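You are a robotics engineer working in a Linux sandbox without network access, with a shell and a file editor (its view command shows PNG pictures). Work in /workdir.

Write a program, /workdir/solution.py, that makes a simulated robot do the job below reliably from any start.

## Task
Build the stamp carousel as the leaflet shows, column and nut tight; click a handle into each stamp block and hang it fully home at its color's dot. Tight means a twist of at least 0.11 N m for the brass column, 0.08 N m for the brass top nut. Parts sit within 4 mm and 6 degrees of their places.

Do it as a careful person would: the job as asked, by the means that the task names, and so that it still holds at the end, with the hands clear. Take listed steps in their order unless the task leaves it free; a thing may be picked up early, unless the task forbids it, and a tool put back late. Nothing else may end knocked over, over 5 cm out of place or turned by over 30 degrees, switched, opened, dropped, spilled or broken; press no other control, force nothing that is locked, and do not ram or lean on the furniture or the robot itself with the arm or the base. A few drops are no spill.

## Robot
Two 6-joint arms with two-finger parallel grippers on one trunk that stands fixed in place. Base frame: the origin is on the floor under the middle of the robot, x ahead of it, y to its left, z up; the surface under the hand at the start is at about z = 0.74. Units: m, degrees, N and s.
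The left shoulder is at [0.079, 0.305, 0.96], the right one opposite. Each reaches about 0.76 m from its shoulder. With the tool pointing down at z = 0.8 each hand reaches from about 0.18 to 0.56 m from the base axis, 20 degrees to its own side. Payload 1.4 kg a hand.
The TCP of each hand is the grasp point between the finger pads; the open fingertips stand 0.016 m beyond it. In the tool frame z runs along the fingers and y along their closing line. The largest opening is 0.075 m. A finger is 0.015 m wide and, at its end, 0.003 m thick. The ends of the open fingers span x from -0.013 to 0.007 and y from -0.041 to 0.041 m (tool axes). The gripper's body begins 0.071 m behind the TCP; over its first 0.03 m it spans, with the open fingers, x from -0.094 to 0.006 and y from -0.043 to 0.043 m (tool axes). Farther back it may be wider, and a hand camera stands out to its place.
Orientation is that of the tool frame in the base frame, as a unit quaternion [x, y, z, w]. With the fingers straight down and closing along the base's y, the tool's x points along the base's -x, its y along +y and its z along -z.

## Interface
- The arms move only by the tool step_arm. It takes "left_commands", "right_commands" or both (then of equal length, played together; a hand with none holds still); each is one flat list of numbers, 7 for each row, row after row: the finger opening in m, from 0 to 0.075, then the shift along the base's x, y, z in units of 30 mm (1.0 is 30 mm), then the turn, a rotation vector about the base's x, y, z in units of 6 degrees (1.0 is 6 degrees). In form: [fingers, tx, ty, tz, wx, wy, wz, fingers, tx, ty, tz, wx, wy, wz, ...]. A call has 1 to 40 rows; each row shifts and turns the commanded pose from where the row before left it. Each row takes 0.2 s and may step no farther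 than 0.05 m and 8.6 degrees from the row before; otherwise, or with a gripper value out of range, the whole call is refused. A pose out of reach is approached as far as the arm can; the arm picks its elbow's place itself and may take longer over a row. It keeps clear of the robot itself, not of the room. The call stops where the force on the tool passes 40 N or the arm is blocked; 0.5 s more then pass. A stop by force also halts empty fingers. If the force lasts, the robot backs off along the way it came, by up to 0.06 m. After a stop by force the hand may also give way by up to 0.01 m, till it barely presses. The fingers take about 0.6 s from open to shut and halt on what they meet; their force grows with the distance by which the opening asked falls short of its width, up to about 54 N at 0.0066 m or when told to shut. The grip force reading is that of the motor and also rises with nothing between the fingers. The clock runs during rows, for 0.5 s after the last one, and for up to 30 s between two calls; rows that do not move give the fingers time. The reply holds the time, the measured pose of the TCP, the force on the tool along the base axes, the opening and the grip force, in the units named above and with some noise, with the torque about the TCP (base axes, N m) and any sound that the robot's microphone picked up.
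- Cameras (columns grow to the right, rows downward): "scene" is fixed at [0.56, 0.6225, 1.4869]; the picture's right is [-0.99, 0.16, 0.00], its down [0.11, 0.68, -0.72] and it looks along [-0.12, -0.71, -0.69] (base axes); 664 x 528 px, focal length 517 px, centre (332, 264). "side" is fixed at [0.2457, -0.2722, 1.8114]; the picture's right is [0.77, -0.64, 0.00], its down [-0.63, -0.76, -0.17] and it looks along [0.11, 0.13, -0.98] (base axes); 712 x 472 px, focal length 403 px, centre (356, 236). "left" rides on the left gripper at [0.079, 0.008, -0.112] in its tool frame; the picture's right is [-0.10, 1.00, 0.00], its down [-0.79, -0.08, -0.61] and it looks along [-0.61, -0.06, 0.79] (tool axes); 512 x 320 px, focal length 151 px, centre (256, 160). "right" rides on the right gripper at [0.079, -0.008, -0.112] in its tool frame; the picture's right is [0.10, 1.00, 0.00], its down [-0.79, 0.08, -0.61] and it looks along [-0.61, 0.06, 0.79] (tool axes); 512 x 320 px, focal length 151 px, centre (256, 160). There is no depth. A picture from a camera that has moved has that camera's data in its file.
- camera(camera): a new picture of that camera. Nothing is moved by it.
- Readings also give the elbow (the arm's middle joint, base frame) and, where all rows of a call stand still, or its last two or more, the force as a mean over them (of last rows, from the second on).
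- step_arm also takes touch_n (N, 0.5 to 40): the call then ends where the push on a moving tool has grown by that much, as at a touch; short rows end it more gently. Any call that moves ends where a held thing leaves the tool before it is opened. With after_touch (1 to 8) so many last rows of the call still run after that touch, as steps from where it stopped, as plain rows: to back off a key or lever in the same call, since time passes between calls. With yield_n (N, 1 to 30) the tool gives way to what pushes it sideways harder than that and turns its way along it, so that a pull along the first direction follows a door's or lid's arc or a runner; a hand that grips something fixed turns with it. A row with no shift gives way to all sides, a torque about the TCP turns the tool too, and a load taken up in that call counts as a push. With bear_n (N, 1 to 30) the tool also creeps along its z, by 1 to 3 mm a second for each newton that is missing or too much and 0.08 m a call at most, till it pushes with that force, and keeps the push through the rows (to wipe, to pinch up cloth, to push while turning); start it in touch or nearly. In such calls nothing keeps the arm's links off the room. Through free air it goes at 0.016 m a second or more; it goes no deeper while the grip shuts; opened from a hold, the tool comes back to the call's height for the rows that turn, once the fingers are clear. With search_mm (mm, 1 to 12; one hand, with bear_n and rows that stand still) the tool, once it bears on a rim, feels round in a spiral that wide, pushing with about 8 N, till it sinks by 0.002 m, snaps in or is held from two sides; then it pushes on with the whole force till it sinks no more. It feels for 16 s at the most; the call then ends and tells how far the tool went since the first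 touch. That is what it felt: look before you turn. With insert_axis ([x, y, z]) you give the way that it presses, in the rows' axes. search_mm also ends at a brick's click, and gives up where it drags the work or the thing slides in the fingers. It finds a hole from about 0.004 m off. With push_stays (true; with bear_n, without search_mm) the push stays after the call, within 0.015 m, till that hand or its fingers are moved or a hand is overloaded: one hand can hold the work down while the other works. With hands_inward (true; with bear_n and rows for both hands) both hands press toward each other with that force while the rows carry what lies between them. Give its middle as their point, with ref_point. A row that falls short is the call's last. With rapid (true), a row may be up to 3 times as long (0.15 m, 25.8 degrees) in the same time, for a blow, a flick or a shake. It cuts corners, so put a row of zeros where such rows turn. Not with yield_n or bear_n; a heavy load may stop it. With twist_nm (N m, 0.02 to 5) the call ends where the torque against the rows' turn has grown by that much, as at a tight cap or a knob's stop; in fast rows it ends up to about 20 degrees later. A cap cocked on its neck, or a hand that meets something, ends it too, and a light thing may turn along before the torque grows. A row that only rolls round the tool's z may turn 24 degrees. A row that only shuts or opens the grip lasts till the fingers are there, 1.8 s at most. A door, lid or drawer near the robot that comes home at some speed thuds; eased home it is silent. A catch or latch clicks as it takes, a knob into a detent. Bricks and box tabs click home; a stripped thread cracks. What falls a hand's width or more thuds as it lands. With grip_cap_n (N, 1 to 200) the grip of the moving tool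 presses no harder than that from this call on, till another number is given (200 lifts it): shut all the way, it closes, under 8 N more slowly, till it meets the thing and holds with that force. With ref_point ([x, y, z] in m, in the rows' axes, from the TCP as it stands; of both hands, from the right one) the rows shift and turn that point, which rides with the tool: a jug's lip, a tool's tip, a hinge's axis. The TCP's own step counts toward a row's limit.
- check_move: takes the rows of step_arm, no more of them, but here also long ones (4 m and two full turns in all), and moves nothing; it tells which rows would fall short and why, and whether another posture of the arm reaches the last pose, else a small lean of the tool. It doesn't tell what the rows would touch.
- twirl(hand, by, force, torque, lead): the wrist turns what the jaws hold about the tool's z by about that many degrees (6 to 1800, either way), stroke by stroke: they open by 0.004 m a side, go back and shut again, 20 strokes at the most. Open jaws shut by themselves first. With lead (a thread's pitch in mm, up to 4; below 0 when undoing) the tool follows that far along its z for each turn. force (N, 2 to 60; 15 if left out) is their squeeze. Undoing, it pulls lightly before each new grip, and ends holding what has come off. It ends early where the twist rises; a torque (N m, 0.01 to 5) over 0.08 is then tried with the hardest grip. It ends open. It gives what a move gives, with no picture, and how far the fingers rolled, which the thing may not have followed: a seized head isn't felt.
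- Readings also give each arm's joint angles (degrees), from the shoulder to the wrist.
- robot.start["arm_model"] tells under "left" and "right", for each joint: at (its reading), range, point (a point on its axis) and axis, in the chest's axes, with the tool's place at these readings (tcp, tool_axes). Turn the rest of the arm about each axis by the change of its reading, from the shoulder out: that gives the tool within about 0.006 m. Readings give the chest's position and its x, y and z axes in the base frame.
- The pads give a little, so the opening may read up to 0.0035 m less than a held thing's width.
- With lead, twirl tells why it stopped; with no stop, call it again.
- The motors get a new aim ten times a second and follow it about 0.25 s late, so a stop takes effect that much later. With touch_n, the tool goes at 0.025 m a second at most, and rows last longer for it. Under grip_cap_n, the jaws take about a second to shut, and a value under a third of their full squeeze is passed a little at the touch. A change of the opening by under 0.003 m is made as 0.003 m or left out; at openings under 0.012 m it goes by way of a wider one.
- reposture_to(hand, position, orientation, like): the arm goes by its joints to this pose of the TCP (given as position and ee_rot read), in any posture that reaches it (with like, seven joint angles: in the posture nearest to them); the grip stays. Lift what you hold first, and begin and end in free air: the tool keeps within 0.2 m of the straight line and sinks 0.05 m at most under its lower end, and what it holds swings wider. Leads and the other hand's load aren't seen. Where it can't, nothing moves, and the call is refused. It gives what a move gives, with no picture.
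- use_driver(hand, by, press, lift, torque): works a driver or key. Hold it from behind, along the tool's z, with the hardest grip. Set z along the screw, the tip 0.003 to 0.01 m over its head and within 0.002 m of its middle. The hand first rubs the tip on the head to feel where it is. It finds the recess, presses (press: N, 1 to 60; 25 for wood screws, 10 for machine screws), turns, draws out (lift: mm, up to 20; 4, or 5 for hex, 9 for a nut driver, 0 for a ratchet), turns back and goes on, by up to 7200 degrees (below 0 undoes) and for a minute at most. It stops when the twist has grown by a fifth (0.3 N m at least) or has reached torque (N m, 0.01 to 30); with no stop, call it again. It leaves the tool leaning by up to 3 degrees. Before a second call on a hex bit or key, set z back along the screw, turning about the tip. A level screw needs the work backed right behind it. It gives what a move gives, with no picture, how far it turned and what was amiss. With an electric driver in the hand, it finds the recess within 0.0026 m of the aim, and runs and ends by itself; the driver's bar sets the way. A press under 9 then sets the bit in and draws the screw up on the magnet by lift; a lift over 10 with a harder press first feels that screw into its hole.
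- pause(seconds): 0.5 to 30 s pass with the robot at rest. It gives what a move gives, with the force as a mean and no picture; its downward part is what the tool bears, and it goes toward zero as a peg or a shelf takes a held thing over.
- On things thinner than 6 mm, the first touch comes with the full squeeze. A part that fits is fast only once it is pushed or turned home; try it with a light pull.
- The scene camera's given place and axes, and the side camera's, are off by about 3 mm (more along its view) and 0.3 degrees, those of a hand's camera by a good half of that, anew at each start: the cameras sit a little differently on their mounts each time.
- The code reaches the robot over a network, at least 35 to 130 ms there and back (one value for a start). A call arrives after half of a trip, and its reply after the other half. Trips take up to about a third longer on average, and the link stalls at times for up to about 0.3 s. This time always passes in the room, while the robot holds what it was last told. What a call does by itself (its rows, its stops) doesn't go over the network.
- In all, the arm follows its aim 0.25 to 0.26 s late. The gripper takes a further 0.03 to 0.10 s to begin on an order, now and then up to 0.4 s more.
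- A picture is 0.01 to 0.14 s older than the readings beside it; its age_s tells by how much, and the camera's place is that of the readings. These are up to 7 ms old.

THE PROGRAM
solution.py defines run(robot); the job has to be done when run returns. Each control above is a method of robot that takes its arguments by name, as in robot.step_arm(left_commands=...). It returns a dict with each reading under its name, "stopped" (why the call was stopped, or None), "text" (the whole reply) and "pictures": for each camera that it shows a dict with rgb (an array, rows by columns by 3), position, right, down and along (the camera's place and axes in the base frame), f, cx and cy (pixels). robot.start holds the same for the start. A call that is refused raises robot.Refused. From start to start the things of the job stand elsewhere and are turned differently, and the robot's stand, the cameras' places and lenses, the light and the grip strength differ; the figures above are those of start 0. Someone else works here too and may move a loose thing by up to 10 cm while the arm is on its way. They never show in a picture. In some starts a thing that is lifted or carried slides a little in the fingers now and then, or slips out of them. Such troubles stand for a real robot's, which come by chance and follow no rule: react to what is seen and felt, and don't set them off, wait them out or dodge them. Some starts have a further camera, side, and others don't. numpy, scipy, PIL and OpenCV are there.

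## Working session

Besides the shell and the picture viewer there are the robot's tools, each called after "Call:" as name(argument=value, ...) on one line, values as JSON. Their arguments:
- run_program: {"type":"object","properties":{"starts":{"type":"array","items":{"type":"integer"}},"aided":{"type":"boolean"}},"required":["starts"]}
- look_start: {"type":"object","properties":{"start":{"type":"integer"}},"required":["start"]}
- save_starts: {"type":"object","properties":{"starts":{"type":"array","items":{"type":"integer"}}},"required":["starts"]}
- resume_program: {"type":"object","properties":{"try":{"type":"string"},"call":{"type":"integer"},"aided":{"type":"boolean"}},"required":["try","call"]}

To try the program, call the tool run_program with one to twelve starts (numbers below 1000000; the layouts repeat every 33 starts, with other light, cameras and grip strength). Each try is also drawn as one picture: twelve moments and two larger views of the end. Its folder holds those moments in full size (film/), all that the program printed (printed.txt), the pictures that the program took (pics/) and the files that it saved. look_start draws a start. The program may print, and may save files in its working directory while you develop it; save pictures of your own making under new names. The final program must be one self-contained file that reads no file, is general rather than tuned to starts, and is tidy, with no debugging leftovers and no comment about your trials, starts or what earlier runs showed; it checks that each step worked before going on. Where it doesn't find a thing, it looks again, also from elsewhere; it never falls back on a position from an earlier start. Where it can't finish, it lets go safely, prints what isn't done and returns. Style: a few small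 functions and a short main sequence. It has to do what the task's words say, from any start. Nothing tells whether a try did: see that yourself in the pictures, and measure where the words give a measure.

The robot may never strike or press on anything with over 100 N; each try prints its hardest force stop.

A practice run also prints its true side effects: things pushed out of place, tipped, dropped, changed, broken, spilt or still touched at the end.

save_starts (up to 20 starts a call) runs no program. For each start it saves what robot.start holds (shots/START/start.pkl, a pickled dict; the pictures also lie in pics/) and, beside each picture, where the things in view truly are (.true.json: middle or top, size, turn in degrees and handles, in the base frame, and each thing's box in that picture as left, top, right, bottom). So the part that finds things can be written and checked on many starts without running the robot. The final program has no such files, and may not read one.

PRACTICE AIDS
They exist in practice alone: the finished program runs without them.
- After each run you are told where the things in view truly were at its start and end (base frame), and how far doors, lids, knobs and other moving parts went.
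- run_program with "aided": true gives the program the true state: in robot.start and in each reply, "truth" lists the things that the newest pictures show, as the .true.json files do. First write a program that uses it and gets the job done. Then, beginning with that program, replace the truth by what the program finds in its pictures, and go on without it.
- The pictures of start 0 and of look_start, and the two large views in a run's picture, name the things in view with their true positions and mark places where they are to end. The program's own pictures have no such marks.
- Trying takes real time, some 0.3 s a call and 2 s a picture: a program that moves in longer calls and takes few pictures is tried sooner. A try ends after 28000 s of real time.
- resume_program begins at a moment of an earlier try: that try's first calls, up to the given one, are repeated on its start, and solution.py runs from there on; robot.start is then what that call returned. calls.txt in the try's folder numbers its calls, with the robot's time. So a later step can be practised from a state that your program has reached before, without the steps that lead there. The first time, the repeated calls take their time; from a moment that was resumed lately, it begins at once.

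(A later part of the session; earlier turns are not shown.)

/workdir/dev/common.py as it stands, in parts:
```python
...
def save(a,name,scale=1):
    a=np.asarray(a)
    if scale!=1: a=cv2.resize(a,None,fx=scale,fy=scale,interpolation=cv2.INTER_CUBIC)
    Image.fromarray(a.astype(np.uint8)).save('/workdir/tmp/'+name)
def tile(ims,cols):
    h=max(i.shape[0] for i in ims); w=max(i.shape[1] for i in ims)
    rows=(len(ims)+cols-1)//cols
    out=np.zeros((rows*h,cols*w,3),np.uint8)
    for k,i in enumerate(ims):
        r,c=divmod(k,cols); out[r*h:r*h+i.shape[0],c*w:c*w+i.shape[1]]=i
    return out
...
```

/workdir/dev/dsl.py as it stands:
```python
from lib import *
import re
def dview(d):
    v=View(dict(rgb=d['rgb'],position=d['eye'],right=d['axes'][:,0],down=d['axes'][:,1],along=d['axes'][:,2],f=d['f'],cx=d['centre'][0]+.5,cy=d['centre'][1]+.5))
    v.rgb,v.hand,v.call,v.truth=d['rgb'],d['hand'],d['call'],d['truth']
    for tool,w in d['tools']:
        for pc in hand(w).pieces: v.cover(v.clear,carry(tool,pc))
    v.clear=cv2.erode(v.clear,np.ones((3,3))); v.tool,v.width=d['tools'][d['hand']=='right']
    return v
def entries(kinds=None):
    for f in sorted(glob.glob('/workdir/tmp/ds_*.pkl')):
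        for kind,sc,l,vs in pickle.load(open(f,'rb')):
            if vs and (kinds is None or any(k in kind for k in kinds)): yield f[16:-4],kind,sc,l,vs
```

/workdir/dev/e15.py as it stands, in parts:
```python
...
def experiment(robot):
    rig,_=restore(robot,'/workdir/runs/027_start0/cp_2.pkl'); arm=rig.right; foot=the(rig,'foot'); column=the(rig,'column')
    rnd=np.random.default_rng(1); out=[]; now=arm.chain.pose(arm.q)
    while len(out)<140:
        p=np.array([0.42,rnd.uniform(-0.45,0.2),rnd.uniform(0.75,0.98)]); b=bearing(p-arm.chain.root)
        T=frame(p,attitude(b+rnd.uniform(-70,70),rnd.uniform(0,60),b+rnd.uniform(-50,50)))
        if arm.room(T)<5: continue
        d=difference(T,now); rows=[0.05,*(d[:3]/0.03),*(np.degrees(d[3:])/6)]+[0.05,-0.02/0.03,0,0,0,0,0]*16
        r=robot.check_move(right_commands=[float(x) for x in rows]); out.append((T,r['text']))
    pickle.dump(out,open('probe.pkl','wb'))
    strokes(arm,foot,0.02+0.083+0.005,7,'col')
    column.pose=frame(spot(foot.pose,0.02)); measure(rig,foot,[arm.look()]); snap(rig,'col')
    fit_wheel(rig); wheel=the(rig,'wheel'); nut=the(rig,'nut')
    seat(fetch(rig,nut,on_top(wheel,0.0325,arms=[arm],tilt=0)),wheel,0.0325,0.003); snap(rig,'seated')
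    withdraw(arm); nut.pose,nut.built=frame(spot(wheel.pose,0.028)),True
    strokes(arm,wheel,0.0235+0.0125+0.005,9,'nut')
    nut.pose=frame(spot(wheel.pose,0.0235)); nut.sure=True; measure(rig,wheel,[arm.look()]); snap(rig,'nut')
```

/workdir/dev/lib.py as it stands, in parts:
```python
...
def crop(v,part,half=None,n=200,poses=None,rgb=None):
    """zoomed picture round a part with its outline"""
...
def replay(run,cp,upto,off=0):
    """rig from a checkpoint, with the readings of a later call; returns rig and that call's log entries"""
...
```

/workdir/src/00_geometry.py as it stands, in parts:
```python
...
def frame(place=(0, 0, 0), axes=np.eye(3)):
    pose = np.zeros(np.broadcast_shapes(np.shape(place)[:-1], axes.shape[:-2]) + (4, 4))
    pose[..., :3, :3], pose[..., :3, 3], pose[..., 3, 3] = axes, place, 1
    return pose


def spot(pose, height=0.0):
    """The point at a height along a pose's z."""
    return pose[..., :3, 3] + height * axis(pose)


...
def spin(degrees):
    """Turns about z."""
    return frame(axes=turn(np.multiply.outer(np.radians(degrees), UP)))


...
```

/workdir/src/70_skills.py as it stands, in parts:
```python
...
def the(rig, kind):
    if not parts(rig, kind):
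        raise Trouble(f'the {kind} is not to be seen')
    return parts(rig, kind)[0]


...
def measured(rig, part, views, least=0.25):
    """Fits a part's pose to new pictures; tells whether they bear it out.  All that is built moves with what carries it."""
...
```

```bash
cd /workdir; cat dev/lib.py dev/ed.py; cat dev/s7.py; ls runs | tail -15; ls tmp/sv_* | wc -l
```

```text
import os,sys,time,glob; os.environ['OMP_NUM_THREADS']='1'; os.environ['OPENBLAS_NUM_THREADS']='1'
sys.path.insert(0,'/workdir/dev')
from common import *
import common
for f in sorted(glob.glob('/workdir/src/[0-8]*.py'))+['/workdir/dev/harness.py']: exec(compile(open(f).read(),f,'exec'))
cv2.setNumThreads(1)
np.set_printoptions(precision=3,suppress=True,linewidth=190)
SURVEYED=(2,4,7,10,12,15,19,21,23,27,29,31)
def views(name):
    """calibrated survey views"""
    out=[]
    for d in pickle.load(open(f'/workdir/tmp/{name}.pkl','rb')):
        v=View(dict(rgb=d['rgb'],position=d['eye'],right=d['axes'][:,0],down=d['axes'][:,1],along=d['axes'][:,2],f=d['f'],cx=d['centre'][0]+.5,cy=d['centre'][1]+.5))
        v.rgb,v.hand,v.call=d['rgb'],d['hand'],d['call']
        if 'tool' in d:
            v.tool=frame(*d['tool']); v.width=d['width']
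            for pc in hand(v.width).pieces: v.cover(v.clear,carry(v.tool,pc))
            v.clear=cv2.erode(v.clear,np.ones((3,3)))
        out.append(v)
    return out
def readlog(run):
    f=open(f'/workdir/runs/{run}/log.pkl','rb')
    while True:
        try: yield pickle.load(f)
        except EOFError: return
def inview(v,c,m=15):
    u=v.project(np.array(c,float)); return np.all(np.abs(u-v.centre)<v.centre-m) and (np.array(c)-v.eye)@v.axes[:,2]>0.02
def tparts(n,T=None):
    out=[]
    for t in truth(n) if T is None else T:
        k=[k for k in SHAPES if 'stamp' not in k and k in t['name'].replace('stamp block','block')][0]; S=SHAPES[k]; c=np.array(t['centre']); ti=np.radians(t['tilt'])
        a=UP*np.cos(ti)+level(t['yaw'])*np.sin(ti)*(-1 if k=='handle' else 1)
        R=swing(UP,a) if t['tilt']>2 else turn(UP*np.radians(t['yaw']))
        out.append(Part(k,frame(c-a*S.height/2,R))); out[-1].t=t
    return out
def crop(v,part,half=None,n=200,poses=None,rgb=None):
    """zoomed picture round a part with its outline"""
    c=spot(part.pose,part.shape.height/2); half=half or 0.65*max(part.shape.height,2*part.shape.radius)+0.008
    u=v.project(c); h=half*v.f/((c-v.eye)@v.axes[:,2]); s=n/2/h
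    M=np.array([[s,0,n/2-s*u[0]],[0,s,n/2-s*u[1]]]); im=cv2.warpAffine(gam(v.rgb if rgb is None else rgb),M,(n,n),flags=cv2.INTER_CUBIC)
    for pose,col in poses or [(part.pose,(0,255,0))]:
        P=carry(pose,part.shape.edges(carry(inverse(pose),v.eye[None])[0])[0])
        for x in v.project(P)@M[:,:2].T+M[:,2]:
            if 0<=x[0]<n-.5 and 0<=x[1]<n-.5: im[int(round(x[1])),int(round(x[0]))]=col
    return im
def label(im,t): cv2.putText(im,t,(2,11),0,0.38,(255,255,0)); return im
def replay(run,cp,upto,off=0):
    """rig from a checkpoint, with the readings of a later call; returns rig and that call's log entries"""
    d,n,last=pickle.loads(zlib.decompress(open(f'/workdir/runs/{cp}','rb').read()))
    class R:
        Refused=Exception
        def camera(s,camera): return s.next
    r=R(); r.start=last; r.n=n; r.last=last; r.truth=None
    rig,_=unflatten(d,{},r); out={}
    for i,(nm,k,x) in enumerate(readlog(run)):
        j=i+off
        if j<=n: continue
        if j>upto: break
        if nm=='camera':
            r.next=x; r.truth=x.get('truth'); v=rig.scene() if k['camera']=='scene' else getattr(rig,k['camera']).look(); v.rgb=x['pictures'][k['camera']]['rgb']; out[j]=v
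        else:
            r.last=x
            for a in rig.arms: a.read(x)
    return rig,out
import glob
def rep(old,new,count=1):
    hits=[f for f in sorted(glob.glob('/workdir/src/*.py')) if old in open(f).read()]
    assert len(hits)==1,(hits,old[:70]); s=open(hits[0]).read(); assert s.count(old)==count,(s.count(old),old[:70]); open(hits[0],'w').write(s.replace(old,new))
def func(name,new):
    """replace a top-level def"""
    import re
    for f in sorted(glob.glob('/workdir/src/*.py')):
        s=open(f).read(); m=re.search(r'^def %s\(.*?(?=\n\n\n|\n*\Z)'%name,s,re.S|re.M)
        if m: open(f,'w').write(s[:m.start()]+new.strip('\n')+s[m.end():]); return
    raise KeyError(name)
"""search on logged surveys"""
from dsl import *
def sview(d):
    h=d['hand']; d=dict(d,hand='left' if h=='scene' else h); return dview(d)
class G: pass
for f in sorted(glob.glob('/workdir/tmp/sv_*.pkl'))[int(sys.argv[1])::2]:
    td,S=pickle.load(open(f,'rb')); tb=object.__new__(Table); tb.__dict__=td
    for j,ds,T in S[:1] if any(k in f for k in ('start6','start8','start12')) else S:
        V=[sview(d) for d in ds]; H=[t for t in T if 'stamp handle' in t['name']]; rig=G(); rig.table=tb
        hs=[t for t in H if t['centre'][2]<0.78 and not any('block' in o['name'] and norm(np.subtract(o['centre'],t['centre']))<0.035 and abs(t['tilt']-o['tilt'])<5 for o in T)]
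        TP=tparts(0,[t for t in T if any(k in t['name'] for k in ('block','wheel','foot','nut','column'))])
        rig.parts=[] if j==22 else [p for p in TP if p.kind!='column' or p.t['tilt']<5]+tparts(0,[t for t in H if t not in hs and t['tilt']<10])
        rig.stock=[p.kind for p in rig.parts]+['handle']*len(hs)+([k for k in SHAPES if k not in('handle','knob') and 'stamp' not in k] if j==22 else []); n0=len(rig.parts)
        for v,p in product(V,rig.parts): blot(v,v.clear,p)
        t0=time.process_time()
        for least,kind in product((0.5,0.3),SHAPES):
            if missing(rig,kind): search(rig,kind,V,least)
        F=[p for p in rig.parts[n0:] if p.kind=='handle']; out=[]
        for t in TP if j==22 else []:
            P=parts(rig,t.kind)
            if not P or norm(spot(P[0].pose,P[0].shape.height/2)-t.t['centre'])>0.011 or P[0].score<0.45: out.append(f'**{t.kind} {[(p.score,spot(p.pose,p.shape.height/2)) for p in P]} {t.t["centre"]}**')
        for t in hs:
            p=min(F,key=lambda p:norm(spot(p.pose,0.0295)-t['centre'])) if F else None
            d=norm(spot(p.pose,0.0295)-t['centre'])*1000 if p else 99; ti=angle(axis(p.pose),UP) if p else 0
            bad=d>10 or abs(ti-t['tilt'])>9
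            out.append(('**%d/%d d%.0f %.2f**'%(t['tilt'],ti,d,p.score) if d<35 else '**MISSING %d %s**'%(t['tilt'],np.round(t['centre'],2))) if bad else '%.2f'%p.score)
        print(f[16:-4],j,len(F),'/',len(hs),*out,'%.0fs'%(time.process_time()-t0),flush=True)
030_start7
030_start8
030_start9
031_start0
031_start11
031_start12
031_start13
031_start15
031_start21
031_start31
031_start4
031_start5
031_start6
031_start7
031_start8
17
```

```bash
cd /workdir; for s in 0 4 5 6 7 8 11 12 13 15 21 31; do echo "== $s"; awk '/===== put the wheel/,/===== screw the nut/' runs/031_start$s/notes.txt | grep -E "meas wheel|TROUBLE" | tail -4 | cut -c1-170; done
```

```text
== 0
  #175 meas wheel sc 0.75 d[-0.1 1.4 0.1] r0.4 at [575.7 -351.3 741.1] true-[-0.2 -6.4 1.1] tilt 0.4/0 
  #182 meas wheel sc 0.71 d[-0.4 0.3 -0.8] r0.4 in hand [-0.3 0.2 11.7] a[-0.35 -0.   -0.94] true-[-0.4 -5.7 1.7] tilt 1.6/1 
  #185 meas wheel sc 0.63 d[0.8 1.0 0.1] r0.4 in hand [-1.4 0.7 12.0] a[-0.34  0.   -0.94] true-[-0.7 -3.7 1.5] tilt 0.5/1 
  #199 meas wheel sc 0.83 d[1.9 -1.6 0.0] r1.0 at [402.8 -104.2 844.5] true-[-0.2 -5.2 -0.5] tilt 0.0/0 
== 4
  #252 meas wheel sc 0.75 d[0.0 0.2 0.1] r0.3 at [614.5 -350.7 739.7] true-[2.6 1.3 -0.3] tilt 0.5/0 
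  #257 meas wheel sc 0.59 d[0.4 -1.3 -0.2] r0.5 in hand [-0.8 -1.2 10.5] a[-0.5  -0.   -0.87] true-[2.2 0.3 -0.7] tilt 0.4/0 
  #260 meas wheel sc 0.53 d[-0.6 -0.7 -0.4] r1.1 in hand [0.2 -1.0 10.4] a[-0.5   0.   -0.87] true-[2.4 0.2 1.1] tilt 1.0/0 
  #278 meas wheel sc 0.64 d[2.5 -1.1 0.0] r5.0 at [400.6 150.9 844.2] true-[2.6 1.9 -0.8] tilt 0.0/0 
== 5
  #167 meas wheel sc 0.77 d[-0.1 -0.0 0.1] r0.1 at [598.5 -323.2 739.8] true-[0.6 -1.3 -0.2] tilt 0.6/0 
  #176 meas wheel sc 0.69 d[-0.0 0.1 -0.1] r0.4 in hand [-0.6 0.1 10.3] a[-0.49 -0.   -0.87] true-[0.1 -3.1 0.2] tilt 1.7/1 
  #179 meas wheel sc 0.51 d[0.0 0.3 0.1] r1.2 in hand [-0.8 0.3 10.3] a[-0.48 -0.   -0.88] true-[0.5 -1.8 1.8] tilt 1.0/1 
  #196 meas wheel sc 0.74 d[1.8 0.3 0.0] r3.9 at [399.5 156.4 844.3] true-[0.5 -0.6 -0.7] tilt 0.0/0 
== 6
TROUBLE the wheel is not to be seen
TROUBLE the wheel is not to be seen
TROUBLE the wheel is not to be seen
TROUBLE the wheel is not to be seen
== 7
  #221 meas wheel sc 0.68 d[0.2 0.4 -0.2] r0.2 at [646.1 -421.7 739.6] true-[2.3 1.2 -0.4] tilt 1.0/0 
  #228 meas wheel sc 0.63 d[0.5 -0.1 -0.4] r0.2 in hand [-1.6 -0.0 11.7] a[-0.49 -0.   -0.87] true-[2.6 1.1 -0.8] tilt 2.3/1 
  #231 meas wheel sc 0.49 d[0.1 -0.3 0.2] r1.0 in hand [-1.4 -0.3 11.4] a[-0.48 -0.   -0.88] true-[-0.9 -0.9 0.9] tilt 1.2/1 
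  #249 meas wheel sc 0.66 d[0.9 0.5 -0.0] r0.0 at [405.4 140.9 844.4] true-[-0.6 0.9 -0.6] tilt 0.0/0 
== 8
  #210 meas wheel sc 0.67 d[-0.2 0.3 0.1] r0.3 at [381.4 -52.2 740.6] true-[-1.5 -0.2 0.6] tilt 0.1/0 
  #216 meas wheel sc 0.46 d[-1.1 -2.0 -0.1] r1.2 in hand [-5.1 -2.2 11.0] a[-0.17  0.   -0.99] true-[-0.9 0.2 1.4] tilt 0.7/0 
  #219 meas wheel sc 0.53 d[0.5 0.1 0.1] r0.6 in hand [-5.5 -1.9 11.1] a[-0.17  0.   -0.99] true-[0.2 -0.4 -0.0] tilt 0.8/1 
  #231 meas wheel sc 0.74 d[0.6 1.0 -0.0] r0.4 at [408.1 172.8 844.4] true-[0.1 1.8 -0.6] tilt 0.0/0 
== 11
  #213 meas wheel sc 0.83 d[0.2 1.3 -0.1] r0.2 at [574.5 -416.2 740.0] true-[-0.4 -3.3 -0.0] tilt 0.7/0 
  #220 meas wheel sc 0.71 d[-0.5 -0.4 -0.4] r0.5 in hand [-0.8 -0.5 8.9] a[-0.34  0.   -0.94] true-[-0.3 -1.7 -0.6] tilt 2.3/1 
  #223 meas wheel sc 0.61 d[0.0 -0.0 -0.5] r0.7 in hand [-0.5 -0.5 9.4] a[-0.33  0.01 -0.94] true-[0.1 -0.9 0.4] tilt 1.3/2 
  #239 meas wheel sc 0.83 d[2.9 0.8 -0.1] r0.1 at [411.5 -104.7 844.3] true-[-0.5 -1.7 -0.7] tilt 0.0/0 
== 12
  #220 meas wheel sc 0.76 d[0.3 -0.9 -0.3] r0.1 at [635.0 -377.4 739.7] true-[0.1 -0.4 -0.3] tilt 0.7/0 
  #228 meas wheel sc 0.68 d[1.3 -0.5 0.1] r1.0 in hand [-1.2 -0.3 10.9] a[-0.5   0.   -0.87] true-[0.3 -1.0 -0.4] tilt 1.8/1 
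  #231 meas wheel sc 0.36 d[-1.1 -0.2 -0.1] r0.6 in hand [-0.4 0.6 10.6] a[-0.49  0.01 -0.87] true-[-0.6 -0.3 0.9] tilt 1.0/1 
  #249 meas wheel sc 0.60 d[1.8 0.6 -0.0] r3.2 at [409.5 142.5 844.3] true-[0.5 0.5 -0.7] tilt 0.0/0 
== 13
  #268 meas wheel sc 0.82 d[0.2 0.1 -0.2] r0.2 at [495.1 -4.0 739.5] true-[-0.8 -1.0 -0.5] tilt 0.4/0 
  #276 meas wheel sc 0.68 d[0.2 -0.0 0.1] r0.4 in hand [-0.1 0.1 9.9] a[-0.35 -0.   -0.94] true-[-0.5 -1.1 -0.3] tilt 1.6/1 
  #279 meas wheel sc 0.64 d[0.2 -0.4 0.0] r0.5 in hand [-0.3 -0.3 9.9] a[-0.34 -0.   -0.94] true-[-0.3 0.9 -0.5] tilt 0.6/1 
  #294 meas wheel sc 0.85 d[1.0 -0.9 -0.1] r1.7 at [405.4 140.3 844.2] true-[-0.6 -0.7 -0.8] tilt 0.0/0 
== 15
  #247 meas wheel sc 0.73 d[0.1 -0.7 0.1] r0.2 at [495.9 -82.3 739.6] true-[-1.0 -1.3 -0.4] tilt 0.4/0 
  #253 meas wheel sc 0.51 d[-0.2 0.0 -0.0] r0.8 in hand [-1.3 -0.2 10.1] a[-0.49 -0.01 -0.87] true-[-0.6 0.5 0.1] tilt 1.3/1 
  #256 meas wheel sc 0.55 d[-0.0 -0.7 -0.2] r0.9 in hand [-1.4 -0.8 10.5] a[-0.49 -0.01 -0.87] true-[-0.8 -1.1 0.3] tilt 1.2/1 
  #270 meas wheel sc 0.81 d[2.1 -1.0 -0.1] r6.4 at [404.2 139.3 844.2] true-[0.2 -0.7 -0.8] tilt 0.0/0 
== 21
== 31
  #178 meas wheel sc 0.77 d[0.2 0.5 -0.1] r0.1 at [563.7 -20.0 740.1] true-[0.8 -1.0 0.1] tilt 0.5/0 
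  #185 meas wheel sc 0.63 d[0.7 -0.3 0.3] r1.5 in hand [-2.5 0.1 10.3] a[-0.48  0.   -0.88] true-[0.0 -0.3 -0.3] tilt 1.1/1 
  #188 meas wheel sc 0.62 d[0.2 -0.5 -0.3] r1.2 in hand [-2.8 -0.3 10.8] a[-0.48  0.01 -0.88] true-[0.1 -1.4 0.4] tilt 0.5/0 
  #202 meas wheel sc 0.79 d[2.2 -0.8 -0.1] r4.0 at [408.2 141.3 844.1] true-[0.2 -1.7 -0.9] tilt 0.0/0 
```

```bash
cd /workdir; awk '/===== put the wheel/,/===== screw the nut/' runs/031_start6/notes.txt | cut -c1-170 | head -40; cat dev/v23.py; cat dev/calls.py
```

```text
===== put the wheel on call 212 t 419.5
  #212 t=420 route wheel cost 30.0  (0.1s)
  #212 t=420 route wheel cost 8.7 R s15 tilt53 at[-1.0 11.0] o46 c3.4 (0.1s)
  #212 t=420 route wheel cost 6.4 R s15 tilt30 at[-1.0 11.0] o46 c3.3 (0.1s)
  #212 t=420 route wheel cost 30.0  (0.2s)
  #212 t=420 route wheel cost 8.5 R s15 tilt53 at[-1.0 11.0] o46 c3.4 (0.1s)
  #212 t=420 route wheel cost 6.4 R s15 tilt30 at[-1.0 11.0] o46 c3.3 (0.3s)
#212 t=420 pick R wheel
  #215 meas wheel sc 0.70 d[-0.2 0.9 -3.1] r1.3 at [734.6 -409.8 736.3] true-[-0.2 4.1 -3.7] tilt 0.9/0 
  #217 meas wheel sc 0.37 d[0.8 -0.1 -0.1] r0.7 at [735.4 -410.0 736.2] true-[0.6 4.0 -3.8] tilt 0.7/0 
  #222 meas wheel sc 0.21 d[0.0 0.0 0.0] r0.0 in hand [0.7 0.0 9.8] a[-0.8  0.  -0.6] true-[1.4 4.2 -1.0] tilt 1.9/1 FAILED
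#222 t=438 put R
  #224 meas wheel sc 0.21 d[0.0 0.0 0.0] r0.0 in hand [0.7 0.0 9.8] a[-0.8  0.  -0.6] true-[-0.6 -0.1 0.1] tilt 0.5/0 FAILED
  #230 meas wheel sc 0.70 d[0.3 -0.4 -0.7] r0.4 at [447.1 -501.0 739.3] true-[0.2 0.1 -0.7] tilt 0.2/0 
  #230 t=451 route wheel cost 6.4 R s15 tilt30 at[-1.0 11.0] o46 c3.3 (0.6s)
#230 t=451 pick R wheel
  #232 meas wheel sc 0.75 d[0.2 -0.5 0.7] r0.5 at [447.3 -501.4 740.0] true-[0.4 -0.4 -0.0] tilt 0.2/0 
  #234 meas wheel sc 0.75 d[-0.1 1.5 0.6] r0.3 at [447.2 -499.9 740.6] true-[0.3 1.1 0.6] tilt 0.3/0 
  #241 meas wheel sc 0.61 d[-1.3 -0.3 0.6] r0.5 in hand [-0.6 -0.8 9.1] a[-0.5  -0.01 -0.87] true-[-1.1 1.9 1.3] tilt 1.4/1 
#241 t=464 seat R column
  #244 meas wheel sc 0.34 d[0.7 -0.5 0.1] r0.9 in hand [-0.6 -1.6 9.1] a[-0.49 -0.   -0.87] true-[-1.5 5.4 2.9] tilt 1.6/2 
   rim  [8.1 -5.9 1.3] [-1.9 -1.3  1.9]
   peck [-0.8 -1.2 0.0] [-2.3 -1.7 -6.6] [1.6 2.3 0. ]
  #259 meas wheel sc 0.47 d[0.0 0.0 0.0] r0.0 at [422.9 148.5 844.5] true-[-2.1 4.5 -0.5] tilt 0.0/0 FAILED
TROUBLE the wheel does not slide down
#262 t=497 survey 
  #281 meas wheel sc 0.51 d[-11.3 2.4 -2.9] r1.1 at [411.6 150.8 865.1] true-[-13.4 6.8 20.1] tilt 0.3/0 
  #281 meas red block sc 0.87 d[-1.0 0.8 0.5] r0.4 at [657.4 44.7 739.0] true-[-0.6 4.7 -0.5] tilt 0.2/0 
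  #281 meas orange block sc 0.81 d[-0.8 -0.4 0.2] r0.1 at [409.1 416.8 742.2] true-[-3.9 2.8 2.7] tilt 0.1/0 
  #281 meas yellow block sc 0.88 d[-0.5 0.7 0.7] r0.7 at [471.4 -64.0 741.0] true-[-1.6 4.0 1.5] tilt 0.3/0 
  #281 meas green block sc 0.93 d[-0.9 1.3 0.6] r0.2 at [484.1 39.0 740.1] true-[-1.9 5.0 0.6] tilt 0.0/0 
  #281 meas blue block sc 0.76 d[-1.2 0.8 1.2] r0.1 at [571.4 134.3 739.7] true-[-2.5 5.3 0.2] tilt 0.3/0 
  #281 meas purple block sc 0.88 d[-0.6 -0.1 0.5] r0.1 at [632.3 261.7 740.1] true-[-2.7 4.7 0.6] tilt 0.1/0 
  #281 meas nut sc 0.68 d[0.1 -0.8 -0.0] r0.1 at [517.5 -599.7 740.1] true-[-0.5 2.3 0.1] tilt 0.1/0 
  #281 meas handle sc 0.67 d[0.5 -1.3 -0.4] r1.3 at [347.5 -368.5 751.8] true-[0.0 1.8 0.1] tilt 89.5/90 
  #281 meas handle sc 0.68 d[0.4 0.2 -0.1] r1.6 at [420.3 -74.4 751.1] true-[-1.5 3.5 -0.2] tilt 88.7/90 
  #281 meas handle sc 0.65 d[0.7 -0.9 -0.5] r0.6 at [520.7 -306.4 745.1] true-[0.0 3.0 0.6] tilt 0.9/0 
  #281 meas handle sc 0.68 d[-0.5 0.9 0.9] r0.4 at [512.7 -135.5 747.3] true-[-1.7 4.1 0.8] tilt 81.2/82 
  #281 meas handle sc 0.70 d[0.6 -0.1 -0.3] r3.3 at [413.5 -233.0 750.7] true-[-0.3 2.1 -0.3] tilt 88.1/90 
  #281 meas handle sc 0.62 d[0.0 -1.0 -0.2] r1.6 at [525.1 -361.3 745.1] true-[0.1 1.9 0.6] tilt 0.3/0 
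"""zoomed hand pictures: run:call ..."""
from lib import *
want={}
for a in sys.argv[1:]: r,c=a.split(':'); want.setdefault(r,[]).append(int(c))
ims=[]
for run,cs in want.items():
    for j,(nm,k,x) in enumerate(readlog(run.replace('/','_start'))):
        if j in cs and nm=='camera':
            im=gam(x['pictures'][k['camera']]['rgb']); h=int(os.environ.get('H',55))
            if k['camera']!='scene': cx=256+(0 if k['camera']=='left' else 0); im=im[160-h-10:160+h-10,cx-h:cx+h]
            ims.append(label(cv2.resize(im,(260,260),interpolation=cv2.INTER_CUBIC),f'{run}#{j} {k["camera"]}'))
        if j>max(cs): break
save(tile(ims,5),'n1.png')
from lib import *
run,a,b=sys.argv[1],int(sys.argv[2]),int(sys.argv[3]); ims=[]
for i,(nm,k,r) in enumerate(readlog(run)):
    j=i+int(os.environ.get('OFF',0))
    if j>b: break
    if j<a: continue
    if nm=='camera':
        print(j,'camera',k['camera']); ims.append(label(gam(r['pictures'][k['camera']]['rgb']),str(j)))
    elif nm!='start':
        h='left' if 'left_commands' in k or k.get('hand')=='left' else 'right'; c=np.reshape(k.get(h+'_commands',[0]*7),(-1,7))
        print(j,nm[:4],h[0],'n%d'%len(c),'o%.0f'%(c[-1,0]*1e3),'d',np.round(c[:,1:4].sum(0)*30,1),'->',np.round(np.array(r[h+'_position'])*1e3,1),'w%.1f'%(r[h+'_grip_width']*1e3),'F',r[h+'_ft_force'],'Tz',r[h+'_ft_torque'][2],'t%.0f'%r['time_s'],(r['stopped'] or '')[:60],*[l for l in r['text'].split('\n') if l.startswith('heard')])
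if ims: save(tile(ims[-6:],3),'calls.png')
```

```bash
cd /workdir; cat > dev/w1.py <<'E'
from lib import *
for s,c in ((6,259),(12,249),(4,278),(0,199)):
    run=f'031_start{s}'; rig,V=replay(run,run+'/cp_2.pkl',c); v=V[c]
    wheel,col=the(rig,'wheel'),the(rig,'column'); t=[t for t in rig.robot.truth if 'wheel' in t['name']][0]
    wheel.holder=None; wheel.built=True; out=[]; ims=globals().setdefault('IM',[])
    for h in (0.0845,0.095,0.108,0.117):
        wheel.mount=frame(spot(col.pose,h))@spin(t['yaw']); wheel.sure=False
        measured(rig,wheel,[v],0.0); out.append('%.2f %s'%(wheel.score,np.round((spot(wheel.pose)-spot(col.pose,h))*1000,1)))
        if h==0.0845: ims.append(crop(v,wheel,n=400)); ims.append(cv2.resize(np.dstack([v.shares['dark']]*3),(400,400)))
    print(s,out)
save(tile(IM,4),'n1.png')
E
python dev/w1.py
```

```text
6 ['0.47 [2.2 2.4 0.3]', '0.45 [-4.5 -4.8 -0.4]', '0.28 [ 4.7 -2.6  0. ]', '0.21 [-0.9  7.4  0. ]']
12 ['0.60 [ 1.7  0.7 -0. ]', '0.57 [-5.  -8.4 -0.4]', '0.27 [ 1.6 -3.3  0.1]', '0.27 [-1.4 -9.3 -0.1]']
4 ['0.64 [ 2.5 -1.1  0. ]', '0.61 [ -2.7 -11.1  -0.3]', '0.26 [-0.8  0.1  0. ]', '0.12 [ 6.2 -3.2 -0. ]']
0 ['0.83 [ 1.9 -1.6  0. ]', '0.80 [-4.2 -5.6 -0.4]', '0.58 [-12.5  -9.7  -0.2]', '0.32 [ 1.2 -3.9 -0.1]']
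```

View /workdir/tmp/n1.png

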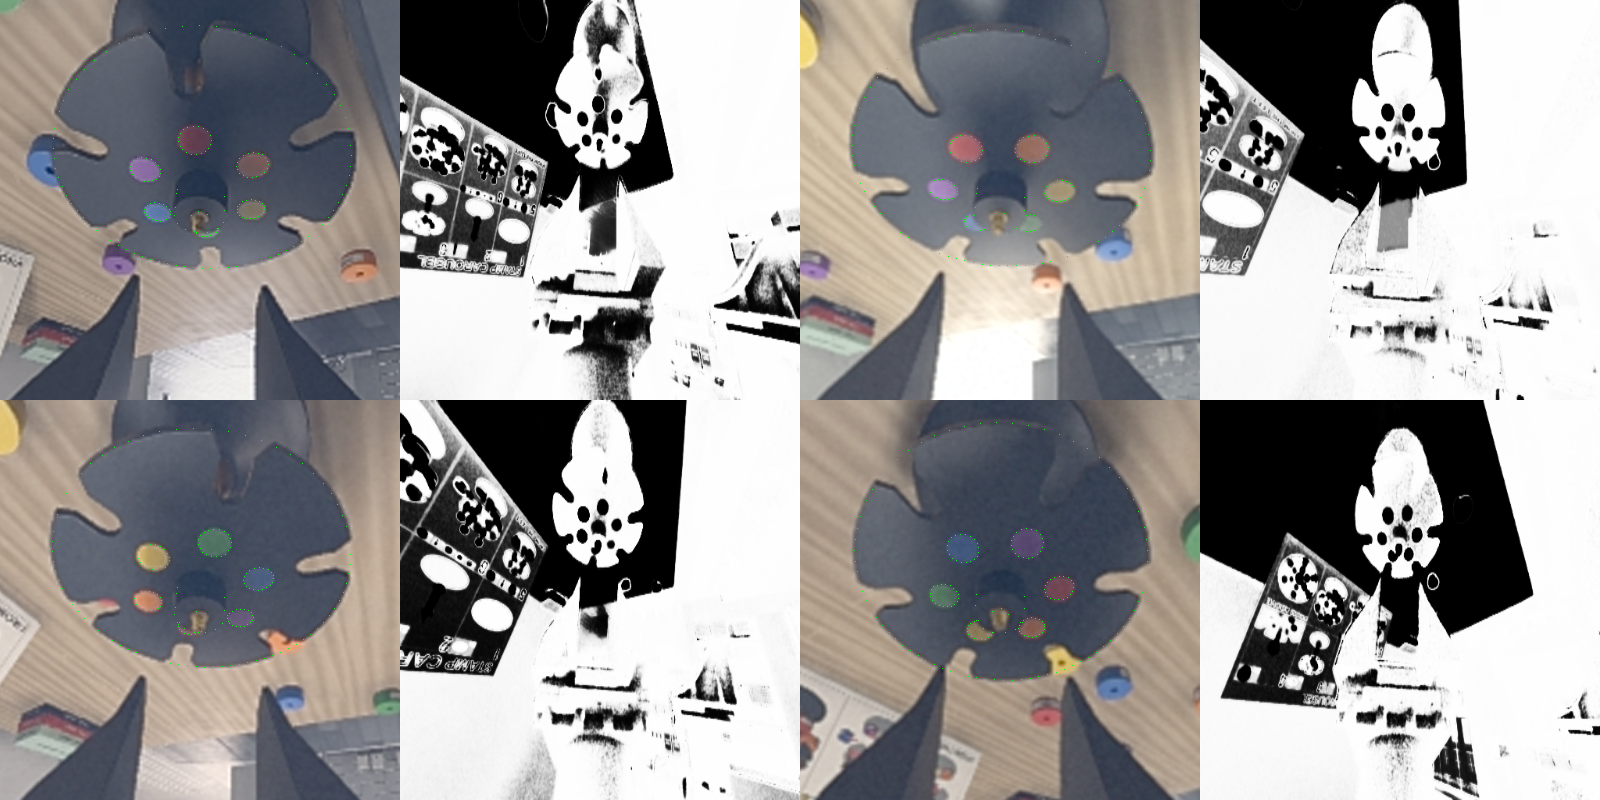

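```bash
cd /workdir; grep -n "TROUBLE" runs/031_start8/notes.txt | head; L=$(grep -n "does not go in" runs/031_start8/notes.txt | head -1 | cut -d: -f1); sed -n "$((L-34)),$((L+1))p" runs/031_start8/notes.txt | cut -c1-190; echo; grep -n "TROUBLE" runs/031_start13/notes.txt; L=$(grep -n "does not meet" runs/031_start13/notes.txt | head -1 | cut -d: -f1); sed -n "$((L-16)),$((L+1))p" runs/031_start13/notes.txt | cut -c1-190
```

```text
249:TROUBLE the handle does not go in
388:TROUBLE the handle does not go in
409:TROUBLE the handle does not go in
430:TROUBLE the handle does not go in
451:TROUBLE the handle does not go in
472:TROUBLE the handle does not go in
493:TROUBLE the handle does not go in
#493 t=931 pick L purple block
  #495 meas purple block sc 0.77 d[-0.9 1.6 -0.4] r0.1 at [632.0 271.9 739.6] true-[-1.0 2.9 0.1] tilt 0.1/0 
  #497 meas purple block sc 0.73 d[0.3 -0.4 -0.3] r0.1 at [632.3 271.6 739.4] true-[-0.6 2.5 -0.1] tilt 0.2/0 
  #501 meas purple block sc 0.43 d[0.7 -0.8 0.1] r1.3 in hand [-3.8 -0.7 10.2] a[-0.52  0.   -0.85] true-[-0.4 -0.0 -0.4] tilt 1.8/0 
#501 t=946 put L
  #503 meas purple block sc 0.41 d[0.6 -0.2 -0.2] r0.6 in hand [-4.2 -0.4 10.7] a[-0.53  0.   -0.85] true-[-1.0 -0.1 -0.1] tilt 1.1/1 
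  #508 meas purple block sc 0.78 d[0.3 0.8 -0.1] r0.3 at [366.0 -11.3 739.9] true-[-1.0 0.7 0.4] tilt 0.0/0 
  #508 t=958 route handle cost 2.8 R s11 tilt90 at[-4.0 11.0] o32 c1.1 | L s47 tilt10 at[-4.0 5.0] o41 c1.1 (0.2s)
  #508 t=958 route handle cost 2.8 R s11 tilt-75 at[-4.0 11.0] o32 c1.1 | L s47 tilt10 at[-4.0 5.0] o41 c1.1 (0.7s)
  #508 t=958 route handle cost 1.1 R s47 tilt0 at[-4.0 5.0] o41 c1.1 (0.1s)
  #508 t=958 route handle cost 3.2 R s11 tilt-90 at[-8.0 11.0] o32 c1.2 | L s47 tilt10 at[-4.0 5.0] o41 c1.1 (0.2s)
  #508 t=958 route handle cost 1.1 R s47 tilt0 at[-4.0 5.0] o41 c1.1 (0.1s)
#508 t=958 pick R handle
  #511 meas handle sc 0.61 d[-0.6 1.3 0.0] r2.3 at [394.6 -372.8 745.1] true-[-1.1 -1.0 0.6] tilt 1.3/0 
  #513 meas handle sc 0.62 d[0.4 -1.2 0.0] r1.0 at [394.3 -373.8 745.1] true-[-0.9 -2.1 0.6] tilt 0.6/0 
  #519 meas handle sc 0.46 d[-0.7 -0.5 1.0] r2.4 in hand [-4.3 -0.6 2.1] a[-0.04  0.   -1.  ] true-[-1.8 -1.9 1.8] tilt 2.1/0 
#519 t=977 seat R purple block
  #522 meas handle sc 0.24 d[-0.1 1.0 -0.2] r1.6 in hand [-4.9 0.2 2.4] a[-0.07  0.   -1.  ] true-[-1.6 -0.1 1.3] tilt 1.7/2 
  #522 meas purple block sc 0.94 d[0.5 1.0 -0.2] r0.1 at [366.5 -10.3 739.8] true-[-0.5 1.7 0.3] tilt 0.0/0 
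   rim  [8.2 -7.2 0.8] [0.8 2.2 7.1]
   peck [-0.4 -0.4 0.0] [1.6 1.0 1.1] [0.2 0.2 7.8]
   peck [-0.4 -0.4 0.0] [-0.6 0.6 1.0] [-1.  -1.4  4.5]
   peck [0.0 -1.2 0.0] [-0.7 -2.0 0.7] [0.8 0.8 7.2]
   peck [0.4 -0.8 0.0] [-0.6 -2.0 0.9] [0.4 0.8 7.6]
   peck [0.8 -0.8 0.0] [0.1 -0.4 0.8] [ 0.1 -0.3  7.1]
   peck [-2.0 -0.4 0.0] [-2.5 -0.8 0.7] [0.7 0.1 8.3]
   peck [1.6 -1.2 0.0] [1.4 -2.4 0.6] [-0.4 -0.2  7.1]
   peck [1.6 -0.8 0.0] [2.0 -1.4 0.5] [ 1.9  1.  10.1]
   peck [-2.0 1.2 0.0] [-1.6 0.4 0.8] [-0.7 -0.3  6.9]
   peck [0.0 2.0 0.0] [0.3 4.0 1.1] [ 0.3 -0.1  6. ]
   peck [0.0 2.0 0.0] [-0.3 1.8 1.0] [-0.9 -2.   5.8]
   peck [1.2 -0.4 0.0] [2.4 0.1 1.0] [-1.2 -1.2  7.3]
   peck [-2.4 1.6 0.0] [-0.9 1.6 1.1] [-2.2 -2.   5.3]
   peck [0.8 -0.4 0.0] [0.6 -0.5 0.7] [-1.4 -0.9  7.3]
TROUBLE the handle does not go in
#638 t=1116 survey 

77:TROUBLE the right arm stopped: stopped in row 6 (right hand): the held thing left the tool; the commanded pose is now the measured one
110:TROUBLE the wheel is not where it should be
317:TROUBLE the right arm stopped: stopped in row 8 (right hand): the held thing left the tool; the commanded pose is now the measured one
340:TROUBLE the handle does not meet the blue block
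353:TROUBLE the handle does not meet the blue block
366:TROUBLE the handle does not meet the blue block
379:TROUBLE the handle does not meet the blue block
392:TROUBLE the handle does not meet the blue block
  #699 meas handle sc 0.63 d[0.1 -0.0 -0.1] r0.5 at [475.1 -296.8 746.8] true-[-1.8 -2.3 -0.4] tilt 82.6/82 
  #699 t=1311 route handle cost 3.1 R s11 tilt-75 at[-4.0 11.0] o32 c1.1 | L s47 tilt0 at[-4.0 5.0] o41 c1.1 (0.3s)
  #699 t=1311 route handle cost 5.1 R s11 tilt-90 at[-8.0 11.0] o32 c1.2 | L s47 tilt0 at[-4.0 5.0] o41 c1.1 (0.3s)
  #699 t=1311 route handle cost 2.4 R s11 tilt90 at[-4.0 11.0] o32 c1.1 | L s47 tilt0 at[-4.0 5.0] o41 c1.1 (0.2s)
  #699 t=1311 route handle cost 2.4 R s11 tilt90 at[-4.0 11.0] o32 c1.1 | L s47 tilt0 at[-4.0 5.0] o41 c1.1 (0.2s)
#699 t=1311 pick R handle
  #701 meas handle sc 0.49 d[0.1 0.7 0.0] r5.5 at [274.6 -171.9 756.1] true-[-7.8 -14.9 -15.0] tilt 94.3/180 
  #703 meas handle sc 0.46 d[-0.5 1.1 -0.2] r6.3 at [275.5 -170.7 761.0] true-[-7.8 -13.7 -13.4] tilt 100.4/180 
  #708 meas handle sc 0.19 d[0.0 0.0 0.0] r0.0 in hand [-4.7 0.0 11.7] a[-1.    0.   -0.01] true-[-6.9 -13.7 -14.6] tilt 100.6/179 FAILED
#708 t=1336 hand_over handle
  #712 meas handle sc 0.43 d[0.1 -1.3 -1.6] r0.5 in hand [-2.8 0.2 12.0] a[-1.    0.   -0.01] true-[8.0 -5.3 -18.5] tilt 56.3/124 
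  #715 meas handle sc 0.43 d[0.4 -0.3 -0.4] r1.1 in hand [-2.3 0.0 11.7] a[-1.    0.    0.01] true-[8.1 -4.7 -19.0] tilt 57.2/124 
#722 t=1363 seat L blue block
  #726 meas handle sc 0.63 d[-0.4 -1.2 -0.6] r0.4 in hand [-3.6 -1.2 5.8] a[ 0.01  0.   -1.  ] true-[16.9 -1.6 -14.1] tilt 0.9/78 
  #726 meas blue block sc 0.58 d[2.8 -1.7 -0.3] r0.2 at [487.1 328.2 739.8] true-[1.1 -0.8 0.3] tilt 0.0/0 
   rim  [-6.2 -10.6 -14.4] [-0.3 -0.6 -0.5]
TROUBLE the handle does not meet the blue block
#731 t=1383 survey 
```

```bash
cd /workdir; (python dev/s7.py 0 > tmp/s7_0.txt 2>&1 &) ; (python dev/s7.py 1 > tmp/s7_1.txt 2>&1 &) ; cat dev/dsl.py dev/ds2.py
```

```text
from lib import *
import re
def dview(d):
    v=View(dict(rgb=d['rgb'],position=d['eye'],right=d['axes'][:,0],down=d['axes'][:,1],along=d['axes'][:,2],f=d['f'],cx=d['centre'][0]+.5,cy=d['centre'][1]+.5))
    v.rgb,v.hand,v.call,v.truth=d['rgb'],d['hand'],d['call'],d['truth']
    for tool,w in d['tools']:
        for pc in hand(w).pieces: v.cover(v.clear,carry(tool,pc))
    v.clear=cv2.erode(v.clear,np.ones((3,3))); v.tool,v.width=d['tools'][d['hand']=='right']
    return v
def entries(kinds=None):
    for f in sorted(glob.glob('/workdir/tmp/ds_*.pkl')):
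        for kind,sc,l,vs in pickle.load(open(f,'rb')):
            if vs and (kinds is None or any(k in kind for k in kinds)): yield f[16:-4],kind,sc,l,vs
"""dataset of surveys: views, table, truth"""
from lib import *
import re
for run in sys.argv[1:]:
    L=open(f'/workdir/runs/{run}/notes.txt').read().split('\n')
    marks=[int(m[1]) for l in L for m in [re.match(r'#(\d+) t=\d+ survey',l)] if m]
    class R:
        Refused=Exception
        def camera(s,camera): return s.next
    r=R(); out=[]; V=None; first=True
    for j,(nm,k,x) in enumerate(readlog(run)):
        if j==0: r.start=x; rig=Rig(r)
        if j and nm=='camera':
            r.next=x; c=k['camera']
            if c=='scene' and V and first: rig.calibration.freeze(V)
            if c=='scene' or V is not None or j%3==0:
                v=rig.scene() if c=='scene' else getattr(rig,c).look(); v.rgb=x['pictures'][c]['rgb']; v.hand=c; v.tools=[(a.pose(),a.width) for a in rig.arms]; v.truth=x['truth']
                if V is not None and (c!='scene' or V): V.append(v)
            if c=='scene' and V:
                if first: rig.table=Table(V)
                first=False; T=[]
                for v in V: T+=[t for t in v.truth if not any(t['name']==o['name'] and norm(np.subtract(t['centre'],o['centre']))<0.004 for o in T)]
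                out.append((j,[dict(rgb=v.rgb,eye=v.eye,axes=v.axes,f=v.f,centre=v.centre,hand=v.hand,truth=None,tools=v.tools,call=j) for v in V],T)); V=None
                if len(out)>=4 or j>marks[-1]: break
        elif j:
            for a in rig.arms: a.read(x)
        if j in marks: V=[]
    pickle.dump((rig.table.__dict__,out),open(f'/workdir/tmp/sv_{run}.pkl','wb')); print(run,[o[0] for o in out],flush=True)
```

```bash
cd /workdir; L=$(grep -n "does not go in" runs/031_start8/notes.txt | sed -n 2p | cut -d: -f1); sed -n "$((L-40)),$((L+5))p" runs/031_start8/notes.txt | grep -v peck | cut -c1-190; H=45 python dev/v23.py 031/8:522 031/13:703 031/13:708 031/13:712 031/13:715 031/13:726
```

```text
   hanging green 0.71 [-0.3 0.1 -0.0] r 54.7
CHECKPOINT 14 call 863
===== click a handle into the yellow block call 863 t 1502.6
  #863 t=1503 route handle cost 30.0  (0.3s)
#863 t=1503 move yellow block
  #863 t=1503 route yellow block cost 3.5 L s13 tilt20 at[-4.0 11.0] o58 c2.5 (2.7s)
#863 t=1503 pick L yellow block
  #865 meas yellow block sc 0.84 d[1.1 0.2 -0.1] r0.2 at [537.3 58.5 739.3] true-[1.3 1.5 -0.2] tilt 0.1/0 
  #868 meas yellow block sc 0.83 d[0.4 -0.1 -0.3] r0.3 at [537.7 58.4 739.0] true-[1.7 1.3 -0.5] tilt 0.1/0 
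  #874 meas yellow block sc 0.34 d[-1.3 -1.8 -0.7] r0.5 in hand [-5.9 -1.7 9.1] a[-0.33  0.   -0.94] true-[2.3 0.2 -1.7] tilt 1.4/1 
#874 t=1523 put L
  #876 meas yellow block sc 0.18 d[0.0 0.0 0.0] r0.0 in hand [-5.9 -1.7 9.1] a[-0.33  0.   -0.94] true-[-0.4 -1.6 -0.9] tilt 0.3/0 FAILED
  #882 meas yellow block sc 0.89 d[0.5 2.4 -0.3] r0.2 at [359.2 -10.7 739.7] true-[-0.8 0.3 0.2] tilt 0.1/0 
  #882 t=1536 route handle cost 3.9 R s11 tilt-90 at[-8.0 11.0] o32 c1.2 | L s47 tilt0 at[-4.0 5.0] o41 c1.1 (0.4s)
  #882 t=1536 route handle cost 3.9 R s11 tilt-90 at[-8.0 11.0] o32 c1.2 | L s47 tilt0 at[-4.0 5.0] o41 c1.1 (0.3s)
#882 t=1536 pick R handle
  #885 meas handle sc 0.55 d[-0.0 1.1 0.1] r1.4 at [493.3 -424.2 746.9] true-[-0.5 -0.9 -0.2] tilt 82.5/82 
  #888 meas handle sc 0.55 d[-0.1 -0.0 0.2] r0.4 at [493.3 -424.5 747.0] true-[-0.6 -1.0 -0.1] tilt 82.4/82 
  #895 meas handle sc 0.57 d[2.1 -7.7 0.9] r1.8 in hand [-3.9 -7.1 15.1] a[ 1.   -0.02 -0.04] true-[0.8 -6.0 -1.8] tilt 80.6/87 
#895 t=1559 hand_over handle
  #899 meas handle sc 0.69 d[-1.7 -1.4 1.4] r1.4 in hand [-3.4 -8.5 13.9] a[ 1.   -0.02 -0.07] true-[-4.6 0.1 -1.2] tilt 54.5/67 
  #902 meas handle sc 0.56 d[-0.1 -0.2 0.5] r0.2 in hand [-3.2 -8.6 13.5] a[ 1.   -0.02 -0.07] true-[-5.2 0.3 -0.9] tilt 54.2/66 
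#911 t=1590 seat L yellow block
  #915 meas handle sc 0.37 d[-1.0 -0.4 0.1] r0.4 in hand [-2.7 -1.1 2.5] a[-0.02  0.   -1.  ] true-[-3.5 4.2 0.9] tilt 0.5/12 
  #915 meas yellow block sc 0.96 d[-0.6 0.3 0.1] r0.1 at [358.6 -10.4 739.8] true-[-1.4 0.6 0.3] tilt 0.1/0 
   rim  [-9.1 -5.2 0.8] [ 2.  -2.7  8.1]
TROUBLE the handle does not go in
#1020 t=1724 survey 
  #1040 meas yellow block sc 0.85 d[0.6 -1.0 0.3] r0.2 at [359.3 -11.3 740.1] true-[-0.8 0.7 0.6] tilt 0.2/0 
#1040 t=1764 seat L yellow block
  #1043 meas handle sc 0.21 d[0.5 0.1 -0.5] r0.2 in hand [-3.1 -0.9 3.0] a[-0.02 -0.   -1.  ] true-[-3.7 3.2 0.9] tilt 0.8/12 
  #1043 meas yellow block sc 0.95 d[0.5 1.3 -0.0] r0.1 at [359.8 -10.0 740.1] true-[-0.2 2.0 0.6] tilt 0.2/0 
```

View /workdir/tmp/n1.png

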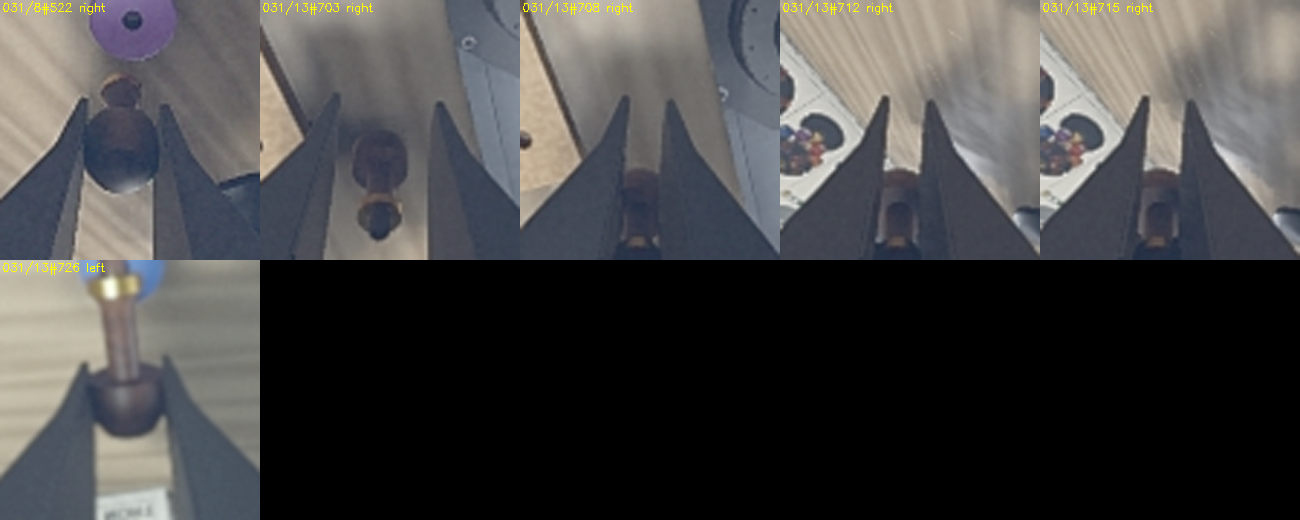

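```bash
cd /workdir; ls dev tmp/ds_* ; cat dev/ds.py; grep -h "meas handle.*in hand" runs/031_start*/notes.txt | awk '{for(i=1;i<=NF;i++) if($i=="tilt"){split($(i+1),a,"/"); d=a[1]-a[2]; if(d<0)d=-d; b=int(d/2)*2; if(b>14)b=14; h[b]++}} END{for(k in h) print k,h[k]}' | sort -n; cat tmp/s7_*.txt
```

```text
tmp/ds_029_start2.pkl
tmp/ds_029_start5.pkl
tmp/ds_030_start0.pkl
tmp/ds_030_start10.pkl
tmp/ds_030_start11.pkl
tmp/ds_030_start3.pkl
tmp/ds_030_start4.pkl
tmp/ds_030_start9.pkl

dev:
allfake.sh
body.py
body2.py
c1.py
cal1.py
cal2.py
cal3.py
cal4.py
calls.py
col1.py
col2.py
col3.py
common.py
d1.py
d2.py
ds1.py
ds2.py
dsl.py
e1.py
e10.py
e11.py
e12.py
e13.py
e14.py
e15.py
e16.py
e2.py
e3.py
e4.py
e5.py
e6.py
e7.py
e8.py
e9.py
ed.py
f1.py
fake.py
fit1.py
fr.py
fr2.py
fr3.py
fr4.py
fr5.py
fr6.py
fr7.py
fz1.py
fz2.py
fz3.py
fz4.py
fz5.py
h1.py
harness.py
kin.py
lib.py
m1.py
map.py
mkviews.py
n1.py
n2.py
n3.py
n4.py
n5.py
n6.py
nn.sh
p1.py
q1.py
q2.py
r1.py
r2.py
r3.py
r4.py
r5.py
reg.py
reg2.py
s1.py
s2.py
s3.py
s4.py
s5.py
s6.py
s7.py
s8.py
s9.py
stiff.py
stiff2.py
t1.py
t2.py
trace.py
v1.py
v10.py
v11.py
v12.py
v13.py
v14.py
v15.py
v16.py
v2.py
v20.py
v21.py
v22.py
v23.py
v3.py
v4.py
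v5.py
v6.py
v7.py
v8.py
v9.py
w1.py
x1.py
x2.py
x3.py
x4.py
x5.py
x6.py
x7.py
x8.py
xbase.py
0 154
2 51
4 9
6 5
8 3
10 7
12 2
14 8
029_start1 22 6 / 6 0.63 0.61 0.68 0.69 0.58 0.65 31s
029_start2 22 6 / 6 0.66 0.65 0.55 0.63 0.58 0.60 23s
029_start2 63 6 / 6 0.69 0.60 0.62 0.66 0.60 0.63 9scat: dev/ds.py: No such file or directory
```

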